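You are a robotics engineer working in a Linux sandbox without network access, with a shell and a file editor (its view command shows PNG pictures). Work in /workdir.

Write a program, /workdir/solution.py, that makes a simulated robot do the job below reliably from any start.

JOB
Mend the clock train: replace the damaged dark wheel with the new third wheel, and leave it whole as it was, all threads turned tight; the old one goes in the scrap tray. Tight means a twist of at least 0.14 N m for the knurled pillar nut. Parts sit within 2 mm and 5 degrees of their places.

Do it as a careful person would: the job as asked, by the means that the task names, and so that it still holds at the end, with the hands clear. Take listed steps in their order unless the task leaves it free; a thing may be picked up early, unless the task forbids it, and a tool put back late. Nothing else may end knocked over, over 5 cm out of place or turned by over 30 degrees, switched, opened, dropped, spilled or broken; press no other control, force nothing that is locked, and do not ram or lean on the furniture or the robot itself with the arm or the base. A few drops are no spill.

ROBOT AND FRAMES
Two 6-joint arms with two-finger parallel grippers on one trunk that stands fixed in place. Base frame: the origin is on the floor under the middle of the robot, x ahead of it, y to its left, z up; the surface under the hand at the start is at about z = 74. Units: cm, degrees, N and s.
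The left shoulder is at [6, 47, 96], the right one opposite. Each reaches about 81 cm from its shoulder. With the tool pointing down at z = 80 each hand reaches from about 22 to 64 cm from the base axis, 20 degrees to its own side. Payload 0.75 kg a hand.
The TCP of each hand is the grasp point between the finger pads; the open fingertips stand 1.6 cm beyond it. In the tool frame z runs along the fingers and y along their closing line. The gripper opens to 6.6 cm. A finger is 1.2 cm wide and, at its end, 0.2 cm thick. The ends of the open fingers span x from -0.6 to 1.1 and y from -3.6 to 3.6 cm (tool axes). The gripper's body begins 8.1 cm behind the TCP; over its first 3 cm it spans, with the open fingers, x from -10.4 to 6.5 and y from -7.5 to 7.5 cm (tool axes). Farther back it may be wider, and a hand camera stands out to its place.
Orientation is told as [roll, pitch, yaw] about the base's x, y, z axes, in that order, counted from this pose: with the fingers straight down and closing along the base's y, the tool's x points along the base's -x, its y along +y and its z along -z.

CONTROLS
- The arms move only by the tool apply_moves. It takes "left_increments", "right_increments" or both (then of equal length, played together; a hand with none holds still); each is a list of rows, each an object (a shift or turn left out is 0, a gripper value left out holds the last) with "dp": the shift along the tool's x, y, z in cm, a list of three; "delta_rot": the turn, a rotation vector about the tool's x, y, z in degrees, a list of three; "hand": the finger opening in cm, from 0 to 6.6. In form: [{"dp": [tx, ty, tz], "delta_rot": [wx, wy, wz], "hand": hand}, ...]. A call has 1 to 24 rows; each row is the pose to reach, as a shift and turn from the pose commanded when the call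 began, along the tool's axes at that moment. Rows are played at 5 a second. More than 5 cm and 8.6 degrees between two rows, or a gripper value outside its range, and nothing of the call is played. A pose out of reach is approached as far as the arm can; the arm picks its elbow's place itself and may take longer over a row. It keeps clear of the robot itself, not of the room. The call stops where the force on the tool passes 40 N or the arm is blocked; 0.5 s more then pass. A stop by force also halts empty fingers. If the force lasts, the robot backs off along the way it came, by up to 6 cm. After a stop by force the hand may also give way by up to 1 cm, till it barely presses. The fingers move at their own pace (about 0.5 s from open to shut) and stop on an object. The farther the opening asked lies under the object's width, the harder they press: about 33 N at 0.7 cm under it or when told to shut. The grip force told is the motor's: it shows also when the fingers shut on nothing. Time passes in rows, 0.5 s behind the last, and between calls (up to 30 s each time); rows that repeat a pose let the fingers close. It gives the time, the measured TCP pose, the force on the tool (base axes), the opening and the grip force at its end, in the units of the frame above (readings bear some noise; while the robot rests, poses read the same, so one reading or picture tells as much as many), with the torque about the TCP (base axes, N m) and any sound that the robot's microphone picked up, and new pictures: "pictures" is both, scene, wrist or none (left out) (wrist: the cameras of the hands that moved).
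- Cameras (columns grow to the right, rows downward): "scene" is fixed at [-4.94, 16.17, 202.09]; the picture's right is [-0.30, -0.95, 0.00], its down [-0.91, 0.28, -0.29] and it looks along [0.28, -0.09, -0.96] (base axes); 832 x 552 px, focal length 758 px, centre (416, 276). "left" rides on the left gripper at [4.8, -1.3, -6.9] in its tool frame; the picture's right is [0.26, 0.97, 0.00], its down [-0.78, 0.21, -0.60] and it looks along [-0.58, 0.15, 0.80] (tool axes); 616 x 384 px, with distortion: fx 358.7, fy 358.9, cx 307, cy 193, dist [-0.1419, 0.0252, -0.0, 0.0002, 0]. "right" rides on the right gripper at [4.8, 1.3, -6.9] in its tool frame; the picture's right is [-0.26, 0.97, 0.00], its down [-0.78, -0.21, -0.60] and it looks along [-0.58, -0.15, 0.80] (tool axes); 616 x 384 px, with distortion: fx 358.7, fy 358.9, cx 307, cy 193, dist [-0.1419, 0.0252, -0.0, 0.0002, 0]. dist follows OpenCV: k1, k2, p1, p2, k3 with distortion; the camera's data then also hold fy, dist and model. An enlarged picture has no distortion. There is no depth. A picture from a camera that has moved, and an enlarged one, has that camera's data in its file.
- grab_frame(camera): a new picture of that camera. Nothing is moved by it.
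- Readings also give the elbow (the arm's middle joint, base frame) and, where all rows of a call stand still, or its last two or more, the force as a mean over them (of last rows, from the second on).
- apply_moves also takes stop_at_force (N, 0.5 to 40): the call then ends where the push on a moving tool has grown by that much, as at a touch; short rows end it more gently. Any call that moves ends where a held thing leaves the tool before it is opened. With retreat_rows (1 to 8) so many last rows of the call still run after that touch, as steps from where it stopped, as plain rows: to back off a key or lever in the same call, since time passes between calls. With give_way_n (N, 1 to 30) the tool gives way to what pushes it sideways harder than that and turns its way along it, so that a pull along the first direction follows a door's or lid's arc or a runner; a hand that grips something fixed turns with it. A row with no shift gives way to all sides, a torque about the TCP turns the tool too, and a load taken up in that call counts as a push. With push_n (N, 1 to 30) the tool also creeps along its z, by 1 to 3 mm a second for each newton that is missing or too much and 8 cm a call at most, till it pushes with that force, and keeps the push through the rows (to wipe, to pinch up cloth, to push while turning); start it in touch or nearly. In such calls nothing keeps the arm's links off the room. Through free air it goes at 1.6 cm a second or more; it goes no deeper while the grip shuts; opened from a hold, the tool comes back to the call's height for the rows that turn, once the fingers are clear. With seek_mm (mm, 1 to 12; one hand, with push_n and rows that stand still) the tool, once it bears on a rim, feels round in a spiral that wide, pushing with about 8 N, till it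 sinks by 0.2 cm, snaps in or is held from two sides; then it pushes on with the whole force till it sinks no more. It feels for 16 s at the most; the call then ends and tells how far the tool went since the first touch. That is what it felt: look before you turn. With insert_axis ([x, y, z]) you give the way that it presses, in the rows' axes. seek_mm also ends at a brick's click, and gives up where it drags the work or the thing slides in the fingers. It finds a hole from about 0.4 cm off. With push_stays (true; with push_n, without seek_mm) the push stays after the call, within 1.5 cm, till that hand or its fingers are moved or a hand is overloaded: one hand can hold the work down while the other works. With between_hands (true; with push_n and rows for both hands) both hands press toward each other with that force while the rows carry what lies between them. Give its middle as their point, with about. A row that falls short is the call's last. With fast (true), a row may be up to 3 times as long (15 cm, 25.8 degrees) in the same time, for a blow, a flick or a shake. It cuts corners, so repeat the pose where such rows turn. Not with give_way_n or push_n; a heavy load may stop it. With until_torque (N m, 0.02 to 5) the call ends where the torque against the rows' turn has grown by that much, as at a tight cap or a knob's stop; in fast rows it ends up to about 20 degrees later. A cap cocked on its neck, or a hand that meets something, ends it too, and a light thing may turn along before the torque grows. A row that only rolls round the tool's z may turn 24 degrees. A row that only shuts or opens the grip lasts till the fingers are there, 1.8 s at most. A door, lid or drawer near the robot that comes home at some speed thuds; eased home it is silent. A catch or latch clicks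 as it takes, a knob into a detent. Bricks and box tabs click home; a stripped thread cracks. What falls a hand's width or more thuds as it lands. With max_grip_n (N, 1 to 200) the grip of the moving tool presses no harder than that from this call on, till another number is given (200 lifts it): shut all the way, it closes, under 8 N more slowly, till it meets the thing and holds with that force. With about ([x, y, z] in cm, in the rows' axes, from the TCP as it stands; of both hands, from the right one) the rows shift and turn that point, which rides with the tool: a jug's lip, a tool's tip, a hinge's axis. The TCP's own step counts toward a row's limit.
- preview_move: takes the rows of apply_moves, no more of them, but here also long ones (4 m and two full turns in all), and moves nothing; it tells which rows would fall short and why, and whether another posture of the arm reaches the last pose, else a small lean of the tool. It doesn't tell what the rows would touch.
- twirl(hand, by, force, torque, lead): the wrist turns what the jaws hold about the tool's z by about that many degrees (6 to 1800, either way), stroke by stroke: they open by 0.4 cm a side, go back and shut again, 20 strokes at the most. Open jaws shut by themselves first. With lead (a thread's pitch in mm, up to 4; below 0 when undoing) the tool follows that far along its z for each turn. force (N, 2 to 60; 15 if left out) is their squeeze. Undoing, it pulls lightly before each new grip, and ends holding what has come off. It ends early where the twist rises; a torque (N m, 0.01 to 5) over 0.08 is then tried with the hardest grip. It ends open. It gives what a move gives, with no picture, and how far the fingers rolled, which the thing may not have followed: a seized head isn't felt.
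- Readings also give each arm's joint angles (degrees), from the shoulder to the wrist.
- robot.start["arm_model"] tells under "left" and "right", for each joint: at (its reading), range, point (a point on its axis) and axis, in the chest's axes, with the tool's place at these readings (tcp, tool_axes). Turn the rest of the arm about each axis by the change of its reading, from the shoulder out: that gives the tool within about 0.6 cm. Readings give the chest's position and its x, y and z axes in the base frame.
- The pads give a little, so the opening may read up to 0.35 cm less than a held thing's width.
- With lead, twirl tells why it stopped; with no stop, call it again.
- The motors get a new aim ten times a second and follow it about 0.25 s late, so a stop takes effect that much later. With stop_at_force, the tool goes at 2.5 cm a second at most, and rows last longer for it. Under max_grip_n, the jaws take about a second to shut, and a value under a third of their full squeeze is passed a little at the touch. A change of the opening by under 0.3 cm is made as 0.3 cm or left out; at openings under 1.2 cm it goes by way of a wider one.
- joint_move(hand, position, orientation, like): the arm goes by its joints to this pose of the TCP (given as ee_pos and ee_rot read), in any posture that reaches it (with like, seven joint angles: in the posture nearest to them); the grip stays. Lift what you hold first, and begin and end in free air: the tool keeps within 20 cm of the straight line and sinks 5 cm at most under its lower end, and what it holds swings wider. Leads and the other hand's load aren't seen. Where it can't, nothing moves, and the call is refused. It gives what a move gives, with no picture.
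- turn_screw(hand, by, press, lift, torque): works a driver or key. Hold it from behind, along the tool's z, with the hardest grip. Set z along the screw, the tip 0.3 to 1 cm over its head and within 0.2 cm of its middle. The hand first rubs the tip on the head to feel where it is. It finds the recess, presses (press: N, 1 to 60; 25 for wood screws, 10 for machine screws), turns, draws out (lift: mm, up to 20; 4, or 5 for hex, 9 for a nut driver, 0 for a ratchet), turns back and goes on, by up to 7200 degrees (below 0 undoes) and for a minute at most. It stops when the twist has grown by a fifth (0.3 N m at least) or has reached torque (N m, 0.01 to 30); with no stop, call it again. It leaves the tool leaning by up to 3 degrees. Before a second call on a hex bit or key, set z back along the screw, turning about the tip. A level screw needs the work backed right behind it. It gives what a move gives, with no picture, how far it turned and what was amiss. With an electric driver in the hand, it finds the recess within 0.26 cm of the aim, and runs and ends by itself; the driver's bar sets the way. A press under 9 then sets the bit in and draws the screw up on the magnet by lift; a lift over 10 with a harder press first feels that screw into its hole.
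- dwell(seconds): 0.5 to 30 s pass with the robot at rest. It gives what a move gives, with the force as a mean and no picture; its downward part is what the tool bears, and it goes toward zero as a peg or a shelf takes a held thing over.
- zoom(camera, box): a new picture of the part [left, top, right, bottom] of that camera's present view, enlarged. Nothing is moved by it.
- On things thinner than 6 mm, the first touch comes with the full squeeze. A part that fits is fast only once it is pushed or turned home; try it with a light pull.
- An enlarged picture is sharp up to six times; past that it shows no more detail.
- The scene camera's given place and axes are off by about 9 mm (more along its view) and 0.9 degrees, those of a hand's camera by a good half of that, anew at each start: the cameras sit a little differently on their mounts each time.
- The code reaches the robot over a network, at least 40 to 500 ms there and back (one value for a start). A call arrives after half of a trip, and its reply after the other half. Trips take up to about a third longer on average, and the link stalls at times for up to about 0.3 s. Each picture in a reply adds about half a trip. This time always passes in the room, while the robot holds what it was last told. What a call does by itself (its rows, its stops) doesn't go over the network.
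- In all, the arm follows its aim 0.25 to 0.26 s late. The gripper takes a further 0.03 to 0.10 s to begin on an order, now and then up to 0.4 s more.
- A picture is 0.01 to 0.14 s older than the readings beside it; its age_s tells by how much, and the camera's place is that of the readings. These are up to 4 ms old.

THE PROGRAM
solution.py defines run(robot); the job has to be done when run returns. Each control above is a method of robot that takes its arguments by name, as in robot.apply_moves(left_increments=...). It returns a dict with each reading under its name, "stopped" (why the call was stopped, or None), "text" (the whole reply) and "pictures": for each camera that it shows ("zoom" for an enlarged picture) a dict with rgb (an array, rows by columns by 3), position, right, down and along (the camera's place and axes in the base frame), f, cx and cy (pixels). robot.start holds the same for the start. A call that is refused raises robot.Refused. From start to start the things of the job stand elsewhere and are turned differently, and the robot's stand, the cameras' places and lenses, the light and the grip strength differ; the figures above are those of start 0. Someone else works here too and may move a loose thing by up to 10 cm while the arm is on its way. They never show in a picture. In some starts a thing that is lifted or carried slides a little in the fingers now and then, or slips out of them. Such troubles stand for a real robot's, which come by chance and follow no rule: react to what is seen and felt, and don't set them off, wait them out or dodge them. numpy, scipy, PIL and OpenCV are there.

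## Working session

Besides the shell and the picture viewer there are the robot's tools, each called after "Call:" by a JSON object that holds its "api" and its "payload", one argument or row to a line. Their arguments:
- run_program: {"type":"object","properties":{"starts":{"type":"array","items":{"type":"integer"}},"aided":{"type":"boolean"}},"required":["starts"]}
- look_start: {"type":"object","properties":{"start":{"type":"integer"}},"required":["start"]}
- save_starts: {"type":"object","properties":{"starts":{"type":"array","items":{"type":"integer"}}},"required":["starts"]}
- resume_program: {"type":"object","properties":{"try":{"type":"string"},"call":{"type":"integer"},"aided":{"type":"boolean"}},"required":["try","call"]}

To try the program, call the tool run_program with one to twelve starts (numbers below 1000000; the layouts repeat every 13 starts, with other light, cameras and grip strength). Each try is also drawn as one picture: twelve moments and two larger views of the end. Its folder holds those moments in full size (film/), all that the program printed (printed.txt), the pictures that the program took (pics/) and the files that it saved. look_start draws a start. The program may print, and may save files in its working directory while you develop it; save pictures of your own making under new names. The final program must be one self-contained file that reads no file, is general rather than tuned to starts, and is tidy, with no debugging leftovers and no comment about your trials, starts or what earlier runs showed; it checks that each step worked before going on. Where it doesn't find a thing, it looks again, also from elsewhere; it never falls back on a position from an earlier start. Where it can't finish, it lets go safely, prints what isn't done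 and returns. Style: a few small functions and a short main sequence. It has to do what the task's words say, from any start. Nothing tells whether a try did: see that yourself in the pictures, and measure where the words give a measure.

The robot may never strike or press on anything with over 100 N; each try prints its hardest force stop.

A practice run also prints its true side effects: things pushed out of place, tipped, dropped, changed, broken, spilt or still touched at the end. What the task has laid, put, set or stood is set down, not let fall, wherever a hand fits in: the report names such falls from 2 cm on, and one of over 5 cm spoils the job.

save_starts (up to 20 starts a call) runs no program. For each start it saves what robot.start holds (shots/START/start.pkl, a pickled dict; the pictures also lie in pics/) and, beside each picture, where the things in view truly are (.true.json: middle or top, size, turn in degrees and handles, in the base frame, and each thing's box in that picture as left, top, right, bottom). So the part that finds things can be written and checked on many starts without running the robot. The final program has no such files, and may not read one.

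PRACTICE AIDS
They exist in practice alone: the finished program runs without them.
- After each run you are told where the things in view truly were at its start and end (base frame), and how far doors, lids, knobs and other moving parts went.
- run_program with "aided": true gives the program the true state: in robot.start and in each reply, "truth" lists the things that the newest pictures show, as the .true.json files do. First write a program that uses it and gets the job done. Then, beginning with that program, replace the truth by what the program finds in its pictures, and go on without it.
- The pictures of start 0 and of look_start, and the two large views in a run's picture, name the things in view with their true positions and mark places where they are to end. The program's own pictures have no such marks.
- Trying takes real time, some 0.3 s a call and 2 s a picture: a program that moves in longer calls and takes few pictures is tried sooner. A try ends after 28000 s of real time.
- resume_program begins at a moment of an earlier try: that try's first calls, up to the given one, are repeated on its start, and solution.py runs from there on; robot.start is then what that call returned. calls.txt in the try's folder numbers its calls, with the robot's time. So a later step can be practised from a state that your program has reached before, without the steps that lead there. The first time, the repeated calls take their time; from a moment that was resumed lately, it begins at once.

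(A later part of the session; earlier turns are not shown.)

Call:
{"api": "run_program", "payload": {
  "starts": [0,1,3,4,5,6,7,8,9,10,11,12],
  "aided": true
}}

```text
start 0: the program ran to its end; ended at 27 s after 16 calls; force stops 0; side effects: none; picture: runs/015_start0/film.png
truly, at the start (base frame, cm): spring barrel middle [38.5, 8.2, 78.9], turned -90.0 degrees; centre wheel middle [38.5, 4.5, 78.9], turned -90.0 degrees; third wheel middle [30.8, 17.0, 75.7], turned 88.0 degrees; escape wheel middle [38.5, -1.6, 78.9], turned -90.0 degrees; train bridge middle [38.5, 4.0, 81.8], turned -90.0 degrees; knurled pillar nut middle [38.5, 12.7, 82.7], turned -90.0 degrees; knurled pillar nut middle [38.5, -4.7, 82.7], turned -90.0 degrees; damaged dark wheel middle [38.5, 1.3, 78.9], turned -90.0 degrees; scrap top [35.5, -16.5, 74.4], turned -90.0 degrees; scrap tray middle [35.5, -16.5, 75.2], turned -90.0 degrees; wheel block middle [36.0, 23.0, 75.0], turned -90.0 degrees; leaflet middle [60.8, 6.8, 87.3], turned -101.0 degrees; sweep hand middle [25.5, 43.5, 76.1], turned -90.0 degrees
truly, at the end (base frame, cm): spring barrel middle [38.5, 8.2, 78.9], turned -90.0 degrees; centre wheel middle [38.5, 4.5, 78.9], turned -90.0 degrees; third wheel middle [30.8, 17.0, 75.7], turned 88.0 degrees; escape wheel middle [38.5, -1.6, 78.9], turned -90.0 degrees; train bridge middle [38.5, 4.0, 81.8], turned -90.0 degrees; knurled pillar nut middle [38.5, 12.7, 82.7], turned -90.0 degrees; knurled pillar nut middle [38.5, -4.7, 82.7], turned -90.0 degrees; damaged dark wheel middle [38.5, 1.3, 78.9], turned -90.0 degrees; scrap top [35.5, -16.5, 74.4], turned -90.0 degrees; glazed clock bezel middle [42.0, 54.5, 74.7], turned -90.0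 degrees; long clock hand middle [25.8, 49.0, 76.0], turned -90.0 degrees; sweep hand middle [25.5, 43.5, 76.1], turned -90.0 degrees; short clock hand middle [24.9, 54.5, 76.0], turned -90.0 degrees; hands board middle [25.7, 53.0, 75.0], turned -90.0 degrees; leaflet middle [66.3, 73.5, 87.3], turned -90.0 degrees; wooden clock case middle [42.8, 73.5, 75.1], turned -90.0 degrees
  spot k1 movement True [37.91  3.16 75.25] az 90 tilt 2 sup 0.67 n 594 cpu 0.7
  spot k2 scrap tray True [ 35.17 -17.53  73.27] az 90 tilt 0 sup 0.79 n 189 cpu 0.1
  mount left True [-0.43  0.13  0.51  0.26 -0.25 -0.16] sup 0.81
  sight k3 l t 10.6 True [-0.63 -0.96  0.09  0.04  0.63  0.29] sup 0.67 n 371 sd [0.12 0.15 0.08]
  dir [(90, 0.01, 0.21), (-90, 1.0, 0.43)]
  mount right True [-0.09 -0.02  0.2   0.01 -0.18 -0.26] sup 0.88
  sight k4 r t 19.8 True [-0.47 -0.92 -0.21 -1.91 -1.4  -0.93] sup 0.82 n 371 sd [0.06 0.08 0.04]
  dir [(-90, 0.99, 0.51), (90, 0.0, 0.16)]
CHECKPOINT survey call 12 t 19.8
[('third ', [30.8, 17.0, 75.7], 88.0, 60), ('train ', [38.5, 4.0, 81.8], -90.0, 0)]
  spot k6 new third wheel True [30.   16.18 75.79] az 138 tilt 63 sup 0.79 n 121 cpu 0.3
t 25.0 cpu 6.627534677
CHECKPOINT found call 16 t 25.0

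start 1: the program ran to its end; ended at 27 s after 16 calls; force stops 0; side effects: none; picture: runs/015_start1/film.png
truly, at the start (base frame, cm): spring barrel middle [38.5, 8.2, 78.9], turned -90.0 degrees; centre wheel middle [38.5, 4.5, 78.9], turned -90.0 degrees; third wheel middle [46.3, -2.5, 75.8], turned 167.0 degrees; escape wheel middle [38.5, -1.6, 78.9], turned -90.0 degrees; train bridge middle [38.5, 4.0, 81.8], turned -90.0 degrees; knurled pillar nut middle [38.5, 12.7, 82.7], turned -90.0 degrees; knurled pillar nut middle [38.5, -4.7, 82.7], turned -90.0 degrees; damaged dark wheel middle [38.5, 1.2, 78.9], turned -90.0 degrees; scrap top [35.5, -16.5, 74.4], turned -90.0 degrees; wheel block middle [36.0, 23.0, 75.0], turned -90.0 degrees; scrap tray middle [35.5, -16.5, 75.2], turned -90.0 degrees; leaflet middle [68.1, 7.6, 87.3], turned -86.0 degrees; sweep hand middle [25.5, 43.5, 76.1], turned -90.0 degrees
truly, at the end (base frame, cm): spring barrel middle [38.5, 8.2, 78.9], turned -90.0 degrees; centre wheel middle [38.5, 4.5, 78.9], turned -90.0 degrees; third wheel middle [46.3, -2.5, 75.8], turned 167.0 degrees; escape wheel middle [38.5, -1.6, 78.9], turned -90.0 degrees; train bridge middle [38.5, 4.0, 81.8], turned -90.0 degrees; knurled pillar nut middle [38.5, 12.7, 82.7], turned -90.0 degrees; knurled pillar nut middle [38.5, -4.7, 82.7], turned -90.0 degrees; damaged dark wheel middle [38.5, 1.2, 78.9], turned -90.0 degrees; scrap top [35.5, -16.5, 74.4], turned -90.0 degrees; glazed clock bezel middle [42.0, 54.5, 74.7], turned -90.0 degrees; long clock hand middle [25.9, 49.0, 76.0], turned -90.0 degrees; hour stud middle [27.9, 59.8, 76.1], turned -90.0 degrees; sweep hand middle [25.5, 43.5, 76.1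], turned -90.0 degrees; short clock hand middle [25.0, 54.5, 76.0], turned -90.0 degrees; hands board middle [25.7, 53.0, 75.0], turned -90.0 degrees; hour stud middle [23.5, 59.8, 76.1], turned -90.0 degrees
  spot k1 movement True [39.54  3.01 73.49] az 90 tilt 1 sup 0.66 n 563 cpu 0.6
  spot k2 scrap tray True [ 36.64 -17.57  73.43] az 89 tilt 1 sup 0.83 n 194 cpu 0.2
  mount left True [-0.68 -0.15  0.11  0.4   0.05 -0.02] sup 0.93
  sight k3 l t 11.1 True [ 0.7  -1.32 -0.06 -0.8   0.68 -0.6 ] sup 0.66 n 360 sd [0.11 0.16 0.07]
  dir [(90, 0.01, 0.29), (-90, 1.0, 0.54)]
  mount right True [-0.52 -0.21  0.32 -0.17 -0.21 -0.16] sup 0.98
  sight k4 r t 20.0 True [ 0.87 -1.05 -0.05  0.21  0.17 -4.88] sup 0.79 n 456 sd [0.06 0.06 0.04]
  dir [(-90, 0.99, 0.34), (90, 0.0, 0.05)]
CHECKPOINT survey call 12 t 20.0
[('third ', [46.3, -2.5, 75.8], 167.0, 59), ('train ', [38.5, 4.0, 81.8], -90.0, 0)]
  spot k6 new third wheel True [47.04 -3.64 76.44] az -94 tilt 60 sup 0.81 n 125 cpu 0.3
t 25.1 cpu 6.047471566
CHECKPOINT found call 16 t 25.1

start 3: the program ran to its end; ended at 30 s after 16 calls; force stops 0; side effects: none; picture: runs/015_start3/film.png
truly, at the start (base frame, cm): spring barrel middle [54.2, -7.3, 78.9], turned -135.0 degrees; centre wheel middle [51.6, -9.9, 78.9], turned -135.0 degrees; third wheel middle [49.4, 7.2, 75.7], turned -51.0 degrees; escape wheel middle [47.3, -14.2, 78.9], turned -135.0 degrees; train bridge middle [51.3, -10.3, 81.8], turned -135.0 degrees; knurled pillar nut middle [57.4, -4.1, 82.7], turned -135.0 degrees; knurled pillar nut middle [45.1, -16.4, 82.7], turned -135.0 degrees; damaged dark wheel middle [49.3, -12.2, 78.9], turned -135.0 degrees; scrap top [34.6, -22.6, 74.4], turned -135.0 degrees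; scrap tray middle [34.6, -22.6, 75.2], turned -135.0 degrees; leaflet middle [69.9, -27.8, 87.3], turned -116.0 degrees; wheel block middle [62.9, 4.9, 75.0], turned -135.0 degrees
truly, at the end (base frame, cm): spring barrel middle [54.2, -7.3, 78.9], turned -135.0 degrees; centre wheel middle [51.6, -9.9, 78.9], turned -135.0 degrees; third wheel middle [49.4, 7.2, 75.7], turned -51.0 degrees; escape wheel middle [47.3, -14.2, 78.9], turned -135.0 degrees; train bridge middle [51.3, -10.3, 81.8], turned -135.0 degrees; knurled pillar nut middle [57.4, -4.1, 82.7], turned -135.0 degrees; knurled pillar nut middle [45.1, -16.4, 82.7], turned -135.0 degrees; damaged dark wheel middle [49.3, -12.2, 78.9], turned -135.0 degrees; scrap top [34.6, -22.6, 74.4], turned -135.0 degrees; leaflet middle [69.9, -27.8, 87.3], turned -116.0 degrees; scrap tray middle [34.6, -22.6, 75.2], turned -135.0 degrees
  spot k1 movement True [ 50.07 -11.58  75.14] az 45 tilt 1 sup 0.70 n 635 cpu 0.6
  spot k2 scrap tray True [ 33.36 -23.81  73.92] az 44 tilt 1 sup 0.82 n 199 cpu 0.2
  mount left True [-0.02 -0.35  0.06  0.17 -0.18 -0.04] sup 0.88
  sight k3 l t 13.2 True [-1.4  -2.    0.32 -2.27 -0.38  1.98] sup 0.71 n 320 sd [0.17 0.18 0.1 ]
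  dir [(45, 0.11, 0.71), (-135, 1.0, 0.98)]
  mount right True [ 0.82  0.1  -0.64 -0.41  0.06  0.44] sup 0.93
  sight k4 r t 22.7 True [-0.95 -1.31 -0.2  -4.61 -2.66  1.57] sup 0.79 n 432 sd [0.07 0.07 0.05]
  dir [(-135, 0.98, 0.38), (45, 0.0, 0.13)]
CHECKPOINT survey call 12 t 22.7
[('third ', [49.4, 7.2, 75.7], -51.0, 60), ('train ', [51.3, -10.3, 81.8], -135.0, 0), ('scrap ', [34.6, -22.6, 75.2], -135.0, 0)]
  spot k6 new third wheel True [48.23  5.75 75.8 ] az -101 tilt 60 sup 0.82 n 128 cpu 0.3
t 27.5 cpu 6.613984163
CHECKPOINT found call 16 t 27.5

start 4: the program ran to its end; ended at 26 s after 16 calls; force stops 0; side effects: none; picture: runs/015_start4/film.png
truly, at the start (base frame, cm): spring barrel middle [38.5, 8.2, 78.9], turned -90.0 degrees; centre wheel middle [38.5, 4.5, 78.9], turned -90.0 degrees; third wheel middle [28.4, 9.8, 75.7], turned 100.0 degrees; escape wheel middle [38.5, -1.6, 78.9], turned -90.0 degrees; train bridge middle [38.5, 4.0, 81.8], turned -90.0 degrees; knurled pillar nut middle [38.5, 12.7, 82.7], turned -90.0 degrees; knurled pillar nut middle [38.5, -4.7, 82.7], turned -90.0 degrees; damaged dark wheel middle [38.5, 1.2, 78.9], turned -90.0 degrees; scrap top [42.8, -13.3, 74.4], turned -91.0 degrees; scrap tray middle [42.8, -13.3, 75.2], turned -91.0 degrees; wheel block middle [36.0, 23.0, 75.0], turned -90.0 degrees; sweep hand middle [25.5, 43.5, 76.1], turned -90.0 degrees; leaflet middle [66.9, 10.4, 87.3], turned -98.0 degrees
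truly, at the end (base frame, cm): spring barrel middle [38.5, 8.2, 78.9], turned -90.0 degrees; centre wheel middle [38.5, 4.5, 78.9], turned -90.0 degrees; third wheel middle [28.4, 9.8, 75.7], turned 100.0 degrees; escape wheel middle [38.5, -1.6, 78.9], turned -90.0 degrees; train bridge middle [38.5, 4.0, 81.8], turned -90.0 degrees; knurled pillar nut middle [38.5, 12.7, 82.7], turned -90.0 degrees; knurled pillar nut middle [38.5, -4.7, 82.7], turned -90.0 degrees; damaged dark wheel middle [38.5, 1.2, 78.9], turned -90.0 degrees; scrap top [42.8, -13.3, 74.4], turned -91.0 degrees; glazed clock bezel middle [42.0, 54.5, 74.7], turned -90.0 degrees; long clock hand middle [25.9, 49.0, 76.0], turned -90.0 degrees; sweep hand middle [25.5, 43.5, 76.1], turned -90.0 degrees; hour stud middle [27.9, 59.8, 76.1], turned -90.0 degrees; short clock hand middle [25.0, 54.5, 76.0], turned -90.0 degrees; hands board middle [25.7, 53.0, 75.0], turned -90.0 degrees; hour stud middle [23.5, 59.8, 76.1], turned -90.0 degrees
  spot k1 movement True [40.05  5.1  74.98] az 90 tilt 0 sup 0.70 n 605 cpu 0.6
  spot k2 scrap tray True [ 44.32 -12.19  73.92] az 89 tilt 2 sup 0.81 n 197 cpu 0.1
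  mount left True [ 0.18 -0.14  0.06  0.04 -0.12  0.11] sup 0.96
  sight k3 l t 10.5 True [ 0.97  0.34 -0.05 -2.96 -0.61 -0.42] sup 0.66 n 359 sd [0.13 0.14 0.08]
  dir [(90, 0.0, 0.32), (-90, 1.0, 0.48)]
  mount right True [-0.15  0.43 -0.57 -0.4  -0.09  0.21] sup 0.92
  sight k4 r t 19.4 True [ 1.39  1.11  0.18 -0.08  0.42  0.13] sup 0.80 n 344 sd [0.11 0.07 0.04]
  dir [(-90, 1.0, 0.62), (90, 0.0, 0.32)]
CHECKPOINT survey call 12 t 19.4
[('third ', [28.4, 9.8, 75.7], 100.0, 60), ('train ', [38.5, 4.0, 81.8], -90.0, 0)]
  spot k6 new third wheel True [30.02 11.   75.83] az 51 tilt 61 sup 0.85 n 105 cpu 0.3
t 24.8 cpu 6.538015495
CHECKPOINT found call 16 t 24.8

start 5: the program ran to its end; ended at 30 s after 16 calls; force stops 0; side effects: none; picture: runs/015_start5/film.png
truly, at the start (base frame, cm): spring barrel middle [38.5, -1.8, 78.9], turned -90.0 degrees; centre wheel middle [38.5, -5.5, 78.9], turned -90.0 degrees; third wheel middle [33.7, 23.4, 75.7], turned 78.0 degrees; escape wheel middle [38.5, -11.6, 78.9], turned -90.0 degrees; train bridge middle [38.5, -6.0, 81.8], turned -90.0 degrees; knurled pillar nut middle [38.5, 2.7, 82.7], turned -90.0 degrees; knurled pillar nut middle [38.5, -14.7, 82.7], turned -90.0 degrees; damaged dark wheel middle [38.5, -8.8, 78.9], turned -90.0 degrees; scrap top [35.5, -26.5, 74.4], turned -90.0 degrees; wheel block middle [36.0, 13.0, 75.0], turned -90.0 degrees; scrap tray middle [35.5, -26.5, 75.2], turned -90.0 degrees; sweep hand middle [25.5, 33.5, 76.1], turned -90.0 degrees; long clock hand middle [25.9, 39.0, 76.0], turned -90.0 degrees; leaflet middle [65.5, -8.2, 87.3], turned -99.0 degrees; hands board middle [25.7, 43.0, 75.0], turned -90.0 degrees; short clock hand middle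 [25.0, 44.5, 76.0], turned -90.0 degrees
truly, at the end (base frame, cm): spring barrel middle [38.5, -1.8, 78.9], turned -90.0 degrees; centre wheel middle [38.5, -5.5, 78.9], turned -90.0 degrees; third wheel middle [33.7, 23.4, 75.7], turned 78.0 degrees; escape wheel middle [38.5, -11.6, 78.9], turned -90.0 degrees; train bridge middle [38.5, -6.0, 81.8], turned -90.0 degrees; knurled pillar nut middle [38.5, 2.7, 82.7], turned -90.0 degrees; knurled pillar nut middle [38.5, -14.7, 82.7], turned -90.0 degrees; damaged dark wheel middle [38.5, -8.8, 78.9], turned -90.0 degrees; scrap top [35.5, -26.5, 74.4], turned -90.0 degrees; glazed clock bezel middle [42.0, 44.5, 74.7], turned -90.0 degrees; hour stud middle [27.9, 49.8, 76.1], turned -90.0 degrees; leaflet middle [66.4, 63.5, 87.3], turned -90.0 degrees; wooden clock case middle [42.9, 63.5, 75.1], turned -90.0 degrees; short clock hand middle [25.0, 44.5, 76.0], turned -90.0 degrees; hour stud middle [23.5, 49.8, 76.1], turned -90.0 degrees; long clock hand middle [25.9, 39.0, 76.0], turned -90.0 degrees
  spot k1 movement True [38.14 -8.05 72.91] az 89 tilt 1 sup 0.69 n 620 cpu 0.6
  spot k2 scrap tray True [ 35.12 -28.72  73.34] az 89 tilt 0 sup 0.79 n 200 cpu 0.2
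  mount left True [-0.3  -0.01 -0.07  0.28 -0.1  -0.08] sup 0.95
  sight k3 l t 12.8 True [-0.78 -1.37 -0.43 -1.34  0.51  5.68] sup 0.69 n 320 sd [0.08 0.12 0.08]
  dir [(89, 0.0, 0.28), (-91, 0.5, 0.46)]
  mount right True [ 0.05  0.31  0.34 -0.35  0.04 -0.06] sup 0.95
  sight k4 r t 22.2 True [-0.59 -2.31  0.18 -0.31  2.63 -3.31] sup 0.79 n 347 sd [0.07 0.09 0.05]
  dir [(-91, 0.91, 0.5), (89, 0.0, 0.14)]
CHECKPOINT survey call 12 t 22.2
[('third ', [33.7, 23.4, 75.7], 78.0, 60), ('train ', [38.5, -6.0, 81.8], -90.0, 0)]
  spot k6 new third wheel True [33.75 21.42 75.81] az 29 tilt 61 sup 0.80 n 102 cpu 0.3
t 27.0 cpu 6.377800584
CHECKPOINT found call 16 t 27.0

start 6: the program ran to its end; ended at 29 s after 16 calls; force stops 0; side effects: none; picture: runs/015_start6/film.png
truly, at the start (base frame, cm): spring barrel middle [38.5, 8.2, 78.9], turned -90.0 degrees; centre wheel middle [38.5, 4.5, 78.9], turned -90.0 degrees; third wheel middle [47.5, 6.8, 75.7], turned -34.0 degrees; escape wheel middle [38.5, -1.6, 78.9], turned -90.0 degrees; train bridge middle [38.5, 4.0, 81.8], turned -90.0 degrees; knurled pillar nut middle [38.5, 12.7, 82.7], turned -90.0 degrees; knurled pillar nut middle [38.5, -4.7, 82.7], turned -90.0 degrees; damaged dark wheel middle [38.5, 1.3, 78.9], turned -90.0 degrees; scrap top [35.5, -16.5, 74.4], turned -90.0 degrees; scrap tray middle [35.5, -16.5, 75.2], turned -90.0 degrees; wheel block middle [36.0, 23.0, 75.0], turned -90.0 degrees; sweep hand middle [25.5, 43.5, 76.1], turned -90.0 degrees; leaflet middle [67.4, 8.0, 87.3], turned -86.0 degrees; long clock hand middle [25.8, 49.0, 76.0], turned -90.0 degrees
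truly, at the end (base frame, cm): spring barrel middle [38.5, 8.2, 78.9], turned -90.0 degrees; centre wheel middle [38.5, 4.5, 78.9], turned -90.0 degrees; third wheel middle [47.5, 6.8, 75.7], turned -34.0 degrees; escape wheel middle [38.5, -1.6, 78.9], turned -90.0 degrees; train bridge middle [38.5, 4.0, 81.8], turned -90.0 degrees; knurled pillar nut middle [38.5, 12.7, 82.7], turned -90.0 degrees; knurled pillar nut middle [38.5, -4.7, 82.7], turned -90.0 degrees; damaged dark wheel middle [38.5, 1.3, 78.9], turned -90.0 degrees; scrap top [35.5, -16.5, 74.4], turned -90.0 degrees; glazed clock bezel middle [42.0, 54.5, 74.7], turned -90.0 degrees; long clock hand middle [25.8, 49.0, 76.0], turned -90.0 degrees; sweep hand middle [25.5, 43.5, 76.1], turned -90.0 degrees; short clock hand middle [24.9, 54.5, 76.0], turned -90.0 degrees; hands board middle [25.7, 53.0, 75.0], turned -90.0 degrees; wheel block middle [36.0, 23.0, 75.0], turned -90.0 degrees; wooden clock case middle [42.8, 73.5, 75.1], turned -90.0 degrees
  spot k1 movement True [38.56  4.37 73.56] az 90 tilt 1 sup 0.61 n 301 cpu 0.5
  spot k2 scrap tray True [ 35.62 -15.13  73.58] az 89 tilt 1 sup 0.89 n 177 cpu 0.1
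  mount left True [ 0.17 -0.54  0.04  0.46 -0.11 -0.38] sup 0.94
  sight k3 l t 11.5 True [-0.09  0.53  0.48 -1.36  2.85  1.07] sup 0.69 n 385 sd [0.13 0.15 0.09]
  dir [(90, 0.0, 0.32), (-90, 0.97, 0.45)]
  mount right True [ 0.2  -0.36 -0.48 -0.04 -0.05  0.02] sup 1.00
  sight k4 r t 20.5 True [-0.09  1.44 -0.21 -0.98 -6.04 -1.43] sup 0.78 n 394 sd [0.06 0.06 0.05]
  dir [(-90, 1.0, 0.38), (90, 0.0, 0.14)]
CHECKPOINT survey call 12 t 20.5
[('third ', [47.5, 6.8, 75.7], -34.0, 60), ('train ', [38.5, 4.0, 81.8], -90.0, 0)]
  spot k6 new third wheel True [47.59  7.03 75.71] az -85 tilt 60 sup 0.80 n 130 cpu 0.3
t 25.9 cpu 6.932072806
CHECKPOINT found call 16 t 25.9

start 7: the program ran to its end; ended at 29 s after 16 calls; force stops 0; side effects: none; picture: runs/015_start7/film.png
truly, at the start (base frame, cm): spring barrel middle [50.7, -10.8, 78.9], turned -135.0 degrees; centre wheel middle [48.1, -13.5, 78.9], turned -135.0 degrees; third wheel middle [42.4, -2.4, 75.7], turned -130.0 degrees; escape wheel middle [43.8, -17.8, 78.9], turned -135.0 degrees; train bridge middle [47.7, -13.8, 81.8], turned -135.0 degrees; knurled pillar nut middle [53.9, -7.6, 82.7], turned -135.0 degrees; knurled pillar nut middle [41.6, -19.9, 82.7], turned -135.0 degrees; damaged dark wheel middle [45.8, -15.8, 78.9], turned -135.0 degrees; scrap top [36.9, -27.3, 74.4], turned 47.0 degrees; scrap tray middle [36.9, -27.3, 75.2], turned 47.0 degrees; wheel block middle [59.4, 1.4, 75.0], turned -135.0 degrees; leaflet middle [73.2, -25.6, 87.3], turned -136.0 degrees; sweep hand middle [66.5, 23.3, 76.1], turned -135.0 degrees
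truly, at the end (base frame, cm): spring barrel middle [50.7, -10.8, 78.9], turned -135.0 degrees; centre wheel middle [48.1, -13.5, 78.9], turned -135.0 degrees; third wheel middle [42.4, -2.4, 75.7], turned -130.0 degrees; escape wheel middle [43.8, -17.8, 78.9], turned -135.0 degrees; train bridge middle [47.7, -13.8, 81.8], turned -135.0 degrees; knurled pillar nut middle [53.9, -7.6, 82.7], turned -135.0 degrees; knurled pillar nut middle [41.6, -19.9, 82.7], turned -135.0 degrees; damaged dark wheel middle [45.8, -15.8, 78.9], turned -135.0 degrees; scrap top [36.9, -27.3, 74.4], turned 47.0 degrees; scrap tray middle [36.9, -27.3, 75.2], turned 47.0 degrees
  spot k1 movement True [ 50.6  -13.36  74.56] az 45 tilt 1 sup 0.68 n 613 cpu 0.6
  spot k2 scrap tray True [ 39.78 -27.25  73.45] az 47 tilt 2 sup 0.95 n 207 cpu 0.1
  mount left True [ 0.51  0.01 -0.58  0.33 -0.   -0.29] sup 0.97
  sight k3 l t 12.5 True [ 2.76  0.38 -0.1   1.18 -0.44 -1.23] sup 0.70 n 291 sd [0.14 0.13 0.08]
  dir [(45, 0.0, 0.42), (-135, 0.99, 0.9)]
  mount right True [ 0.7   0.38  0.31 -0.38 -0.08  0.08] sup 0.98
  sight k4 r t 22.0 True [ 2.48  0.86 -0.25  0.73 -1.49 -2.14] sup 0.78 n 414 sd [0.06 0.06 0.04]
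  dir [(-135, 0.99, 0.44), (45, 0.0, 0.13)]
CHECKPOINT survey call 12 t 22.0
[('third ', [42.4, -2.4, 75.7], -130.0, 60), ('train ', [47.7, -13.8, 81.8], -135.0, 0), ('scrap ', [36.9, -27.3, 75.2], 47.0, 0)]
  spot k6 new third wheel True [45.13 -1.73 76.45] az -179 tilt 62 sup 0.89 n 139 cpu 0.3
t 26.7 cpu 6.586124282
CHECKPOINT found call 16 t 26.7

start 8: the program ran to its end; ended at 30 s after 16 calls; force stops 0; side effects: none; picture: runs/015_start8/film.png
truly, at the start (base frame, cm): spring barrel middle [50.7, -10.8, 78.9], turned -135.0 degrees; centre wheel middle [48.1, -13.5, 78.9], turned -135.0 degrees; third wheel middle [32.9, -16.9, 75.7], turned -64.0 degrees; escape wheel middle [43.8, -17.7, 78.9], turned -135.0 degrees; train bridge middle [47.7, -13.8, 81.8], turned -135.0 degrees; knurled pillar nut middle [53.9, -7.6, 82.7], turned -135.0 degrees; knurled pillar nut middle [41.6, -19.9, 82.7], turned -135.0 degrees; damaged dark wheel middle [45.8, -15.7, 78.9], turned -135.0 degrees; scrap top [31.1, -26.2, 74.4], turned -135.0 degrees; leaflet middle [59.1, -30.3, 87.3], turned -133.0 degrees; scrap tray middle [31.1, -26.2, 75.2], turned -135.0 degrees; wheel block middle [59.4, 1.4, 75.0], turned -135.0 degrees
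truly, at the end (base frame, cm): spring barrel middle [50.7, -10.8, 78.9], turned -135.0 degrees; centre wheel middle [48.1, -13.5, 78.9], turned -135.0 degrees; third wheel middle [32.9, -16.9, 75.7], turned -64.0 degrees; escape wheel middle [43.8, -17.7, 78.9], turned -135.0 degrees; train bridge middle [47.7, -13.8, 81.8], turned -135.0 degrees; knurled pillar nut middle [53.9, -7.6, 82.7], turned -135.0 degrees; knurled pillar nut middle [41.6, -19.9, 82.7], turned -135.0 degrees; damaged dark wheel middle [45.8, -15.7, 78.9], turned -135.0 degrees; scrap top [31.1, -26.2, 74.4], turned -135.0 degrees; leaflet middle [59.1, -30.3, 87.3], turned -133.0 degrees; scrap tray middle [31.1, -26.2, 75.2], turned -135.0 degrees
  spot k1 movement True [ 48.4  -13.55  73.39] az 45 tilt 0 sup 0.70 n 517 cpu 0.5
  spot k2 scrap tray True [ 32.25 -25.74  73.23] az 44 tilt 1 sup 0.84 n 200 cpu 0.2
  mount left True [-0.1   0.11  0.44  0.4  -0.21 -0.18] sup 0.91
  sight k3 l t 12.9 True [ 1.09  0.4   0.4  -0.24  3.35  1.53] sup 0.72 n 290 sd [0.21 0.17 0.1 ]
  dir [(45, 0.0, 0.58), (-135, 1.0, 0.89)]
  mount right True [ 0.31  0.03 -0.63 -0.3  -0.07  0.32] sup 0.95
  sight k4 r t 22.3 True [ 0.72 -0.17  0.09 -2.19  1.64 -6.36] sup 0.81 n 463 sd [0.06 0.06 0.04]
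  dir [(-135, 1.0, 0.48), (45, 0.0, 0.16)]
CHECKPOINT survey call 12 t 22.3
[('third ', [32.9, -16.9, 75.7], -64.0, 60), ('train ', [47.7, -13.8, 81.8], -135.0, 0), ('scrap ', [31.1, -26.2, 75.2], -135.0, 0)]
  spot k6 new third wheel True [ 33.51 -16.52  75.72] az 162 tilt 60 sup 0.81 n 104 cpu 0.3
t 27.1 cpu 6.768572202
CHECKPOINT found call 16 t 27.1

start 9: the program ran to its end; ended at 35 s after 17 calls; force stops 0; side effects: none; picture: runs/015_start9/film.png
truly, at the start (base frame, cm): spring barrel middle [50.7, -10.8, 78.9], turned -135.0 degrees; centre wheel middle [48.1, -13.5, 78.9], turned -135.0 degrees; third wheel middle [38.3, -9.0, 75.7], turned -97.0 degrees; escape wheel middle [43.8, -17.8, 78.9], turned -135.0 degrees; train bridge middle [47.7, -13.8, 81.8], turned -135.0 degrees; knurled pillar nut middle [53.9, -7.6, 82.7], turned -135.0 degrees; knurled pillar nut middle [41.6, -19.9, 82.7], turned -135.0 degrees; damaged dark wheel middle [45.8, -15.8, 78.9], turned -135.0 degrees; scrap top [36.3, -27.9, 74.4], turned 133.0 degrees; scrap tray middle [36.3, -27.9, 75.2], turned 133.0 degrees; wheel block middle [59.4, 1.4, 75.0], turned -135.0 degrees
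truly, at the end (base frame, cm): spring barrel middle [50.7, -10.8, 78.9], turned -135.0 degrees; centre wheel middle [48.1, -13.5, 78.9], turned -135.0 degrees; third wheel middle [38.3, -9.0, 75.7], turned -97.0 degrees; escape wheel middle [43.8, -17.8, 78.9], turned -135.0 degrees; train bridge middle [47.7, -13.8, 81.8], turned -135.0 degrees; knurled pillar nut middle [53.9, -7.6, 82.7], turned -135.0 degrees; knurled pillar nut middle [41.6, -19.9, 82.7], turned -135.0 degrees; damaged dark wheel middle [45.8, -15.8, 78.9], turned -135.0 degrees; scrap top [36.3, -27.9, 74.4], turned 133.0 degrees; scrap tray middle [36.3, -27.9, 75.2], turned 133.0 degrees
  spot k1 movement False [40.47 14.68 74.08] az 45 tilt 0 sup 0.13 n 126 cpu 0.6
  spot k2 movement True [ 47.96 -13.21  74.07] az 45 tilt 1 sup 0.68 n 608 cpu 0.6
  spot k3 scrap tray True [ 36.46 -27.48  73.48] az 133 tilt 1 sup 0.84 n 203 cpu 0.1
  mount left True [-0.33  0.5   0.39 -0.08 -0.12  0.13] sup 0.90
  sight k4 l t 16.1 True [ 0.6   0.83 -0.08  0.72  1.8   0.57] sup 0.67 n 264 sd [0.22 0.18 0.12]
  dir [(45, 0.0, 0.54), (-135, 1.0, 0.95)]
  mount right True [ 0.05 -0.18 -0.33 -0.29 -0.09  0.32] sup 0.90
  sight k5 r t 26.1 True [-0.04  1.13 -0.06  1.15 -0.78 -1.17] sup 0.77 n 416 sd [0.06 0.06 0.04]
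  dir [(-135, 0.98, 0.41), (45, 0.0, 0.12)]
CHECKPOINT survey call 13 t 26.1
[('third ', [38.3, -9.0, 75.7], -97.0, 60), ('train ', [47.7, -13.8, 81.8], -135.0, 0), ('scrap ', [36.3, -27.9, 75.2], 133.0, 0)]
  spot k7 new third wheel True [38.31 -8.23 76.46] az -147 tilt 61 sup 0.85 n 135 cpu 0.3
t 31.3 cpu 7.082380053
CHECKPOINT found call 17 t 31.3

start 10: the program ran to its end; ended at 28 s after 16 calls; force stops 0; side effects: none; picture: runs/015_start10/film.png
truly, at the start (base frame, cm): spring barrel middle [54.2, -7.3, 78.9], turned -135.0 degrees; centre wheel middle [51.6, -9.9, 78.9], turned -135.0 degrees; third wheel middle [51.5, 0.7, 75.8], turned 143.0 degrees; escape wheel middle [47.3, -14.2, 78.9], turned -135.0 degrees; train bridge middle [51.3, -10.3, 81.8], turned -135.0 degrees; knurled pillar nut middle [57.4, -4.1, 82.7], turned -135.0 degrees; knurled pillar nut middle [45.1, -16.4, 82.7], turned -135.0 degrees; damaged dark wheel middle [49.3, -12.2, 78.9], turned -135.0 degrees; scrap top [34.6, -22.6, 74.4], turned -135.0 degrees; scrap tray middle [34.6, -22.6, 75.2], turned -135.0 degrees
truly, at the end (base frame, cm): spring barrel middle [54.2, -7.3, 78.9], turned -135.0 degrees; centre wheel middle [51.6, -9.9, 78.9], turned -135.0 degrees; third wheel middle [51.5, 0.7, 75.8], turned 143.0 degrees; escape wheel middle [47.3, -14.2, 78.9], turned -135.0 degrees; train bridge middle [51.3, -10.3, 81.8], turned -135.0 degrees; knurled pillar nut middle [57.4, -4.1, 82.7], turned -135.0 degrees; knurled pillar nut middle [45.1, -16.4, 82.7], turned -135.0 degrees; damaged dark wheel middle [49.3, -12.2, 78.9], turned -135.0 degrees; scrap top [34.6, -22.6, 74.4], turned -135.0 degrees; scrap tray middle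 [34.6, -22.6, 75.2], turned -135.0 degrees
  spot k1 movement True [50.42 -9.84 74.26] az 45 tilt 0 sup 0.59 n 510 cpu 0.7
  spot k2 scrap tray True [ 33.73 -22.61  73.26] az 45 tilt 1 sup 0.84 n 201 cpu 0.1
  mount left True [-0.44  0.23 -0.02  0.07 -0.18 -0.28] sup 0.93
  sight k3 l t 12.1 True [-1.05 -0.42  0.65 -1.12 -2.44 -4.3 ] sup 0.70 n 321 sd [0.18 0.18 0.12]
  dir [(45, 0.13, 0.69), (-135, 1.0, 0.98)]
  mount right True [ 0.21 -0.14  0.24  0.05 -0.09 -0.29] sup 0.95
  sight k4 r t 21.0 True [-1.04  0.56  0.01  1.13  0.49  0.39] sup 0.79 n 444 sd [0.06 0.06 0.04]
  dir [(-135, 1.0, 0.4), (45, 0.0, 0.15)]
CHECKPOINT survey call 12 t 21.0
[('third ', [51.5, 0.7, 75.8], 143.0, 59), ('train ', [51.3, -10.3, 81.8], -135.0, 0), ('scrap ', [34.6, -22.6, 75.2], -135.0, 0)]
  spot k6 new third wheel True [50.68  1.4  76.45] az 43 tilt 60 sup 0.84 n 130 cpu 0.4
t 25.7 cpu 7.062385987
CHECKPOINT found call 16 t 25.7

start 11: the program ran to its end; ended at 33 s after 16 calls; force stops 0; side effects: none; picture: runs/015_start11/film.png
truly, at the start (base frame, cm): spring barrel middle [38.5, 8.2, 78.9], turned -90.0 degrees; centre wheel middle [38.5, 4.5, 78.9], turned -90.0 degrees; third wheel middle [43.9, 7.4, 76.9], turned 176.0 degrees; escape wheel middle [38.5, -1.6, 78.9], turned -90.0 degrees; train bridge middle [38.5, 4.0, 81.8], turned -90.0 degrees; knurled pillar nut middle [38.5, 12.7, 82.7], turned -90.0 degrees; knurled pillar nut middle [38.5, -4.7, 82.7], turned -90.0 degrees; damaged dark wheel middle [38.5, 1.3, 78.9], turned -90.0 degrees; scrap top [35.5, -16.5, 74.4], turned -90.0 degrees; wheel block middle [36.0, 23.0, 75.0], turned -90.0 degrees; scrap tray middle [35.5, -16.5, 75.2], turned -90.0 degrees; leaflet middle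 [62.0, 15.7, 87.3], turned -85.0 degrees; sweep hand middle [25.5, 43.5, 76.1], turned -90.0 degrees; long clock hand middle [25.8, 49.0, 76.0], turned -90.0 degrees
truly, at the end (base frame, cm): spring barrel middle [38.5, 8.2, 78.9], turned -90.0 degrees; centre wheel middle [38.5, 4.5, 78.9], turned -90.0 degrees; third wheel middle [43.9, 7.4, 76.9], turned 176.0 degrees; escape wheel middle [38.5, -1.6, 78.9], turned -90.0 degrees; train bridge middle [38.5, 4.0, 81.8], turned -90.0 degrees; knurled pillar nut middle [38.5, 12.7, 82.7], turned -90.0 degrees; knurled pillar nut middle [38.5, -4.7, 82.7], turned -90.0 degrees; damaged dark wheel middle [38.5, 1.3, 78.9], turned -90.0 degrees; scrap top [35.5, -16.5, 74.4], turned -90.0 degrees; glazed clock bezel middle [42.0, 54.5, 74.7], turned -90.0 degrees; long clock hand middle [25.8, 49.0, 76.0], turned -90.0 degrees; sweep hand middle [25.5, 43.5, 76.1], turned -90.0 degrees; hour stud middle [27.9, 59.8, 76.1], turned -90.0 degrees; short clock hand middle [24.9, 54.5, 76.0], turned -90.0 degrees; hands board middle [25.7, 53.0, 75.0], turned -90.0 degrees; hour stud middle [23.5, 59.8, 76.1], turned -90.0 degrees
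  spot k1 movement True [40.67  4.52 74.35] az 90 tilt 1 sup 0.63 n 572 cpu 0.7
  spot k2 scrap tray True [ 37.57 -15.96  73.68] az 89 tilt 0 sup 0.81 n 196 cpu 0.1
  mount left True [-0.61  0.53 -0.05  0.06  0.   -0.15] sup 0.89
  sight k3 l t 13.6 True [ 2.25  0.6  -0.1   0.45 -0.73  0.31] sup 0.61 n 327 sd [0.11 0.16 0.08]
  dir [(90, 0.0, 0.36), (-90, 1.0, 0.73)]
  mount right True [ 0.42  0.17 -0.49 -0.01 -0.03 -0.09] sup 0.98
  sight k4 r t 23.5 True [ 1.99  0.76 -0.06 -0.62 -0.98  1.02] sup 0.77 n 304 sd [0.11 0.08 0.04]
  dir [(-90, 0.97, 0.59), (90, 0.0, 0.18)]
CHECKPOINT survey call 12 t 23.5
[('third ', [43.9, 7.4, 76.9], 176.0, 28), ('train ', [38.5, 4.0, 81.8], -90.0, 0)]
  spot k6 new third wheel True [46.    7.8  76.84] az -141 tilt 29 sup 0.82 n 94 cpu 0.3
t 29.4 cpu 6.774694004
CHECKPOINT found call 16 t 29.4

start 12: the program ran to its end; ended at 27 s after 16 calls; force stops 0; side effects: none; picture: runs/015_start12/film.png
truly, at the start (base frame, cm): spring barrel middle [38.5, 8.2, 78.9], turned -90.0 degrees; centre wheel middle [38.5, 4.5, 78.9], turned -90.0 degrees; third wheel middle [48.9, 17.0, 75.7], turned 48.0 degrees; escape wheel middle [38.5, -1.6, 78.9], turned -90.0 degrees; train bridge middle [38.5, 4.0, 81.8], turned -90.0 degrees; knurled pillar nut middle [38.5, 12.7, 82.7], turned -90.0 degrees; knurled pillar nut middle [38.5, -4.7, 82.7], turned -90.0 degrees; damaged dark wheel middle [38.5, 1.2, 78.9], turned -90.0 degrees; scrap top [35.5, -16.5, 74.4], turned -90.0 degrees; scrap tray middle [35.5, -16.5, 75.2], turned -90.0 degrees; wheel block middle [36.0, 23.0, 75.0], turned -90.0 degrees; leaflet middle [65.9, 5.2, 87.3], turned -97.0 degrees; sweep hand middle [25.5, 43.5, 76.1], turned -90.0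 degrees
truly, at the end (base frame, cm): spring barrel middle [38.5, 8.2, 78.9], turned -90.0 degrees; centre wheel middle [38.5, 4.5, 78.9], turned -90.0 degrees; third wheel middle [48.9, 17.0, 75.7], turned 48.0 degrees; escape wheel middle [38.5, -1.6, 78.9], turned -90.0 degrees; train bridge middle [38.5, 4.0, 81.8], turned -90.0 degrees; knurled pillar nut middle [38.5, 12.7, 82.7], turned -90.0 degrees; knurled pillar nut middle [38.5, -4.7, 82.7], turned -90.0 degrees; damaged dark wheel middle [38.5, 1.2, 78.9], turned -90.0 degrees; scrap top [35.5, -16.5, 74.4], turned -90.0 degrees; glazed clock bezel middle [42.0, 54.5, 74.7], turned -90.0 degrees; long clock hand middle [25.9, 49.0, 76.0], turned -90.0 degrees; sweep hand middle [25.5, 43.5, 76.1], turned -90.0 degrees; short clock hand middle [25.0, 54.5, 76.0], turned -90.0 degrees; hands board middle [25.7, 53.0, 75.0], turned -90.0 degrees; wheel block middle [36.0, 23.0, 75.0], turned -90.0 degrees; leaflet middle [66.4, 73.5, 87.3], turned -90.0 degrees
  spot k1 movement True [39.03  3.39 74.34] az 90 tilt 2 sup 0.67 n 599 cpu 0.6
  spot k2 scrap tray True [ 36.02 -17.16  73.49] az 89 tilt 1 sup 0.81 n 198 cpu 0.1
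  mount left True [-0.89 -0.03  0.96  0.28 -0.3   0.24] sup 0.96
  sight k3 l t 11.2 True [ 0.43 -0.48  0.08 -0.76  1.56  0.1 ] sup 0.67 n 376 sd [0.12 0.14 0.07]
  dir [(90, 0.0, 0.16), (-90, 0.98, 0.43)]
  mount right True [ 0.22  0.31 -0.04 -0.1  -0.03 -0.17] sup 1.00
  sight k4 r t 20.3 True [ 0.75 -0.75 -0.15 -3.53 -2.55  0.37] sup 0.79 n 452 sd [0.07 0.06 0.04]
  dir [(-90, 1.0, 0.29), (90, 0.0, 0.0)]
CHECKPOINT survey call 12 t 20.3
[('third ', [48.9, 17.0, 75.7], 48.0, 60), ('train ', [38.5, 4.0, 81.8], -90.0, 0)]
  spot k6 new third wheel True [49.53 16.22 76.45] az -2 tilt 59 sup 0.78 n 100 cpu 0.3
t 25.4 cpu 6.698320713
CHECKPOINT found call 16 t 25.4
```

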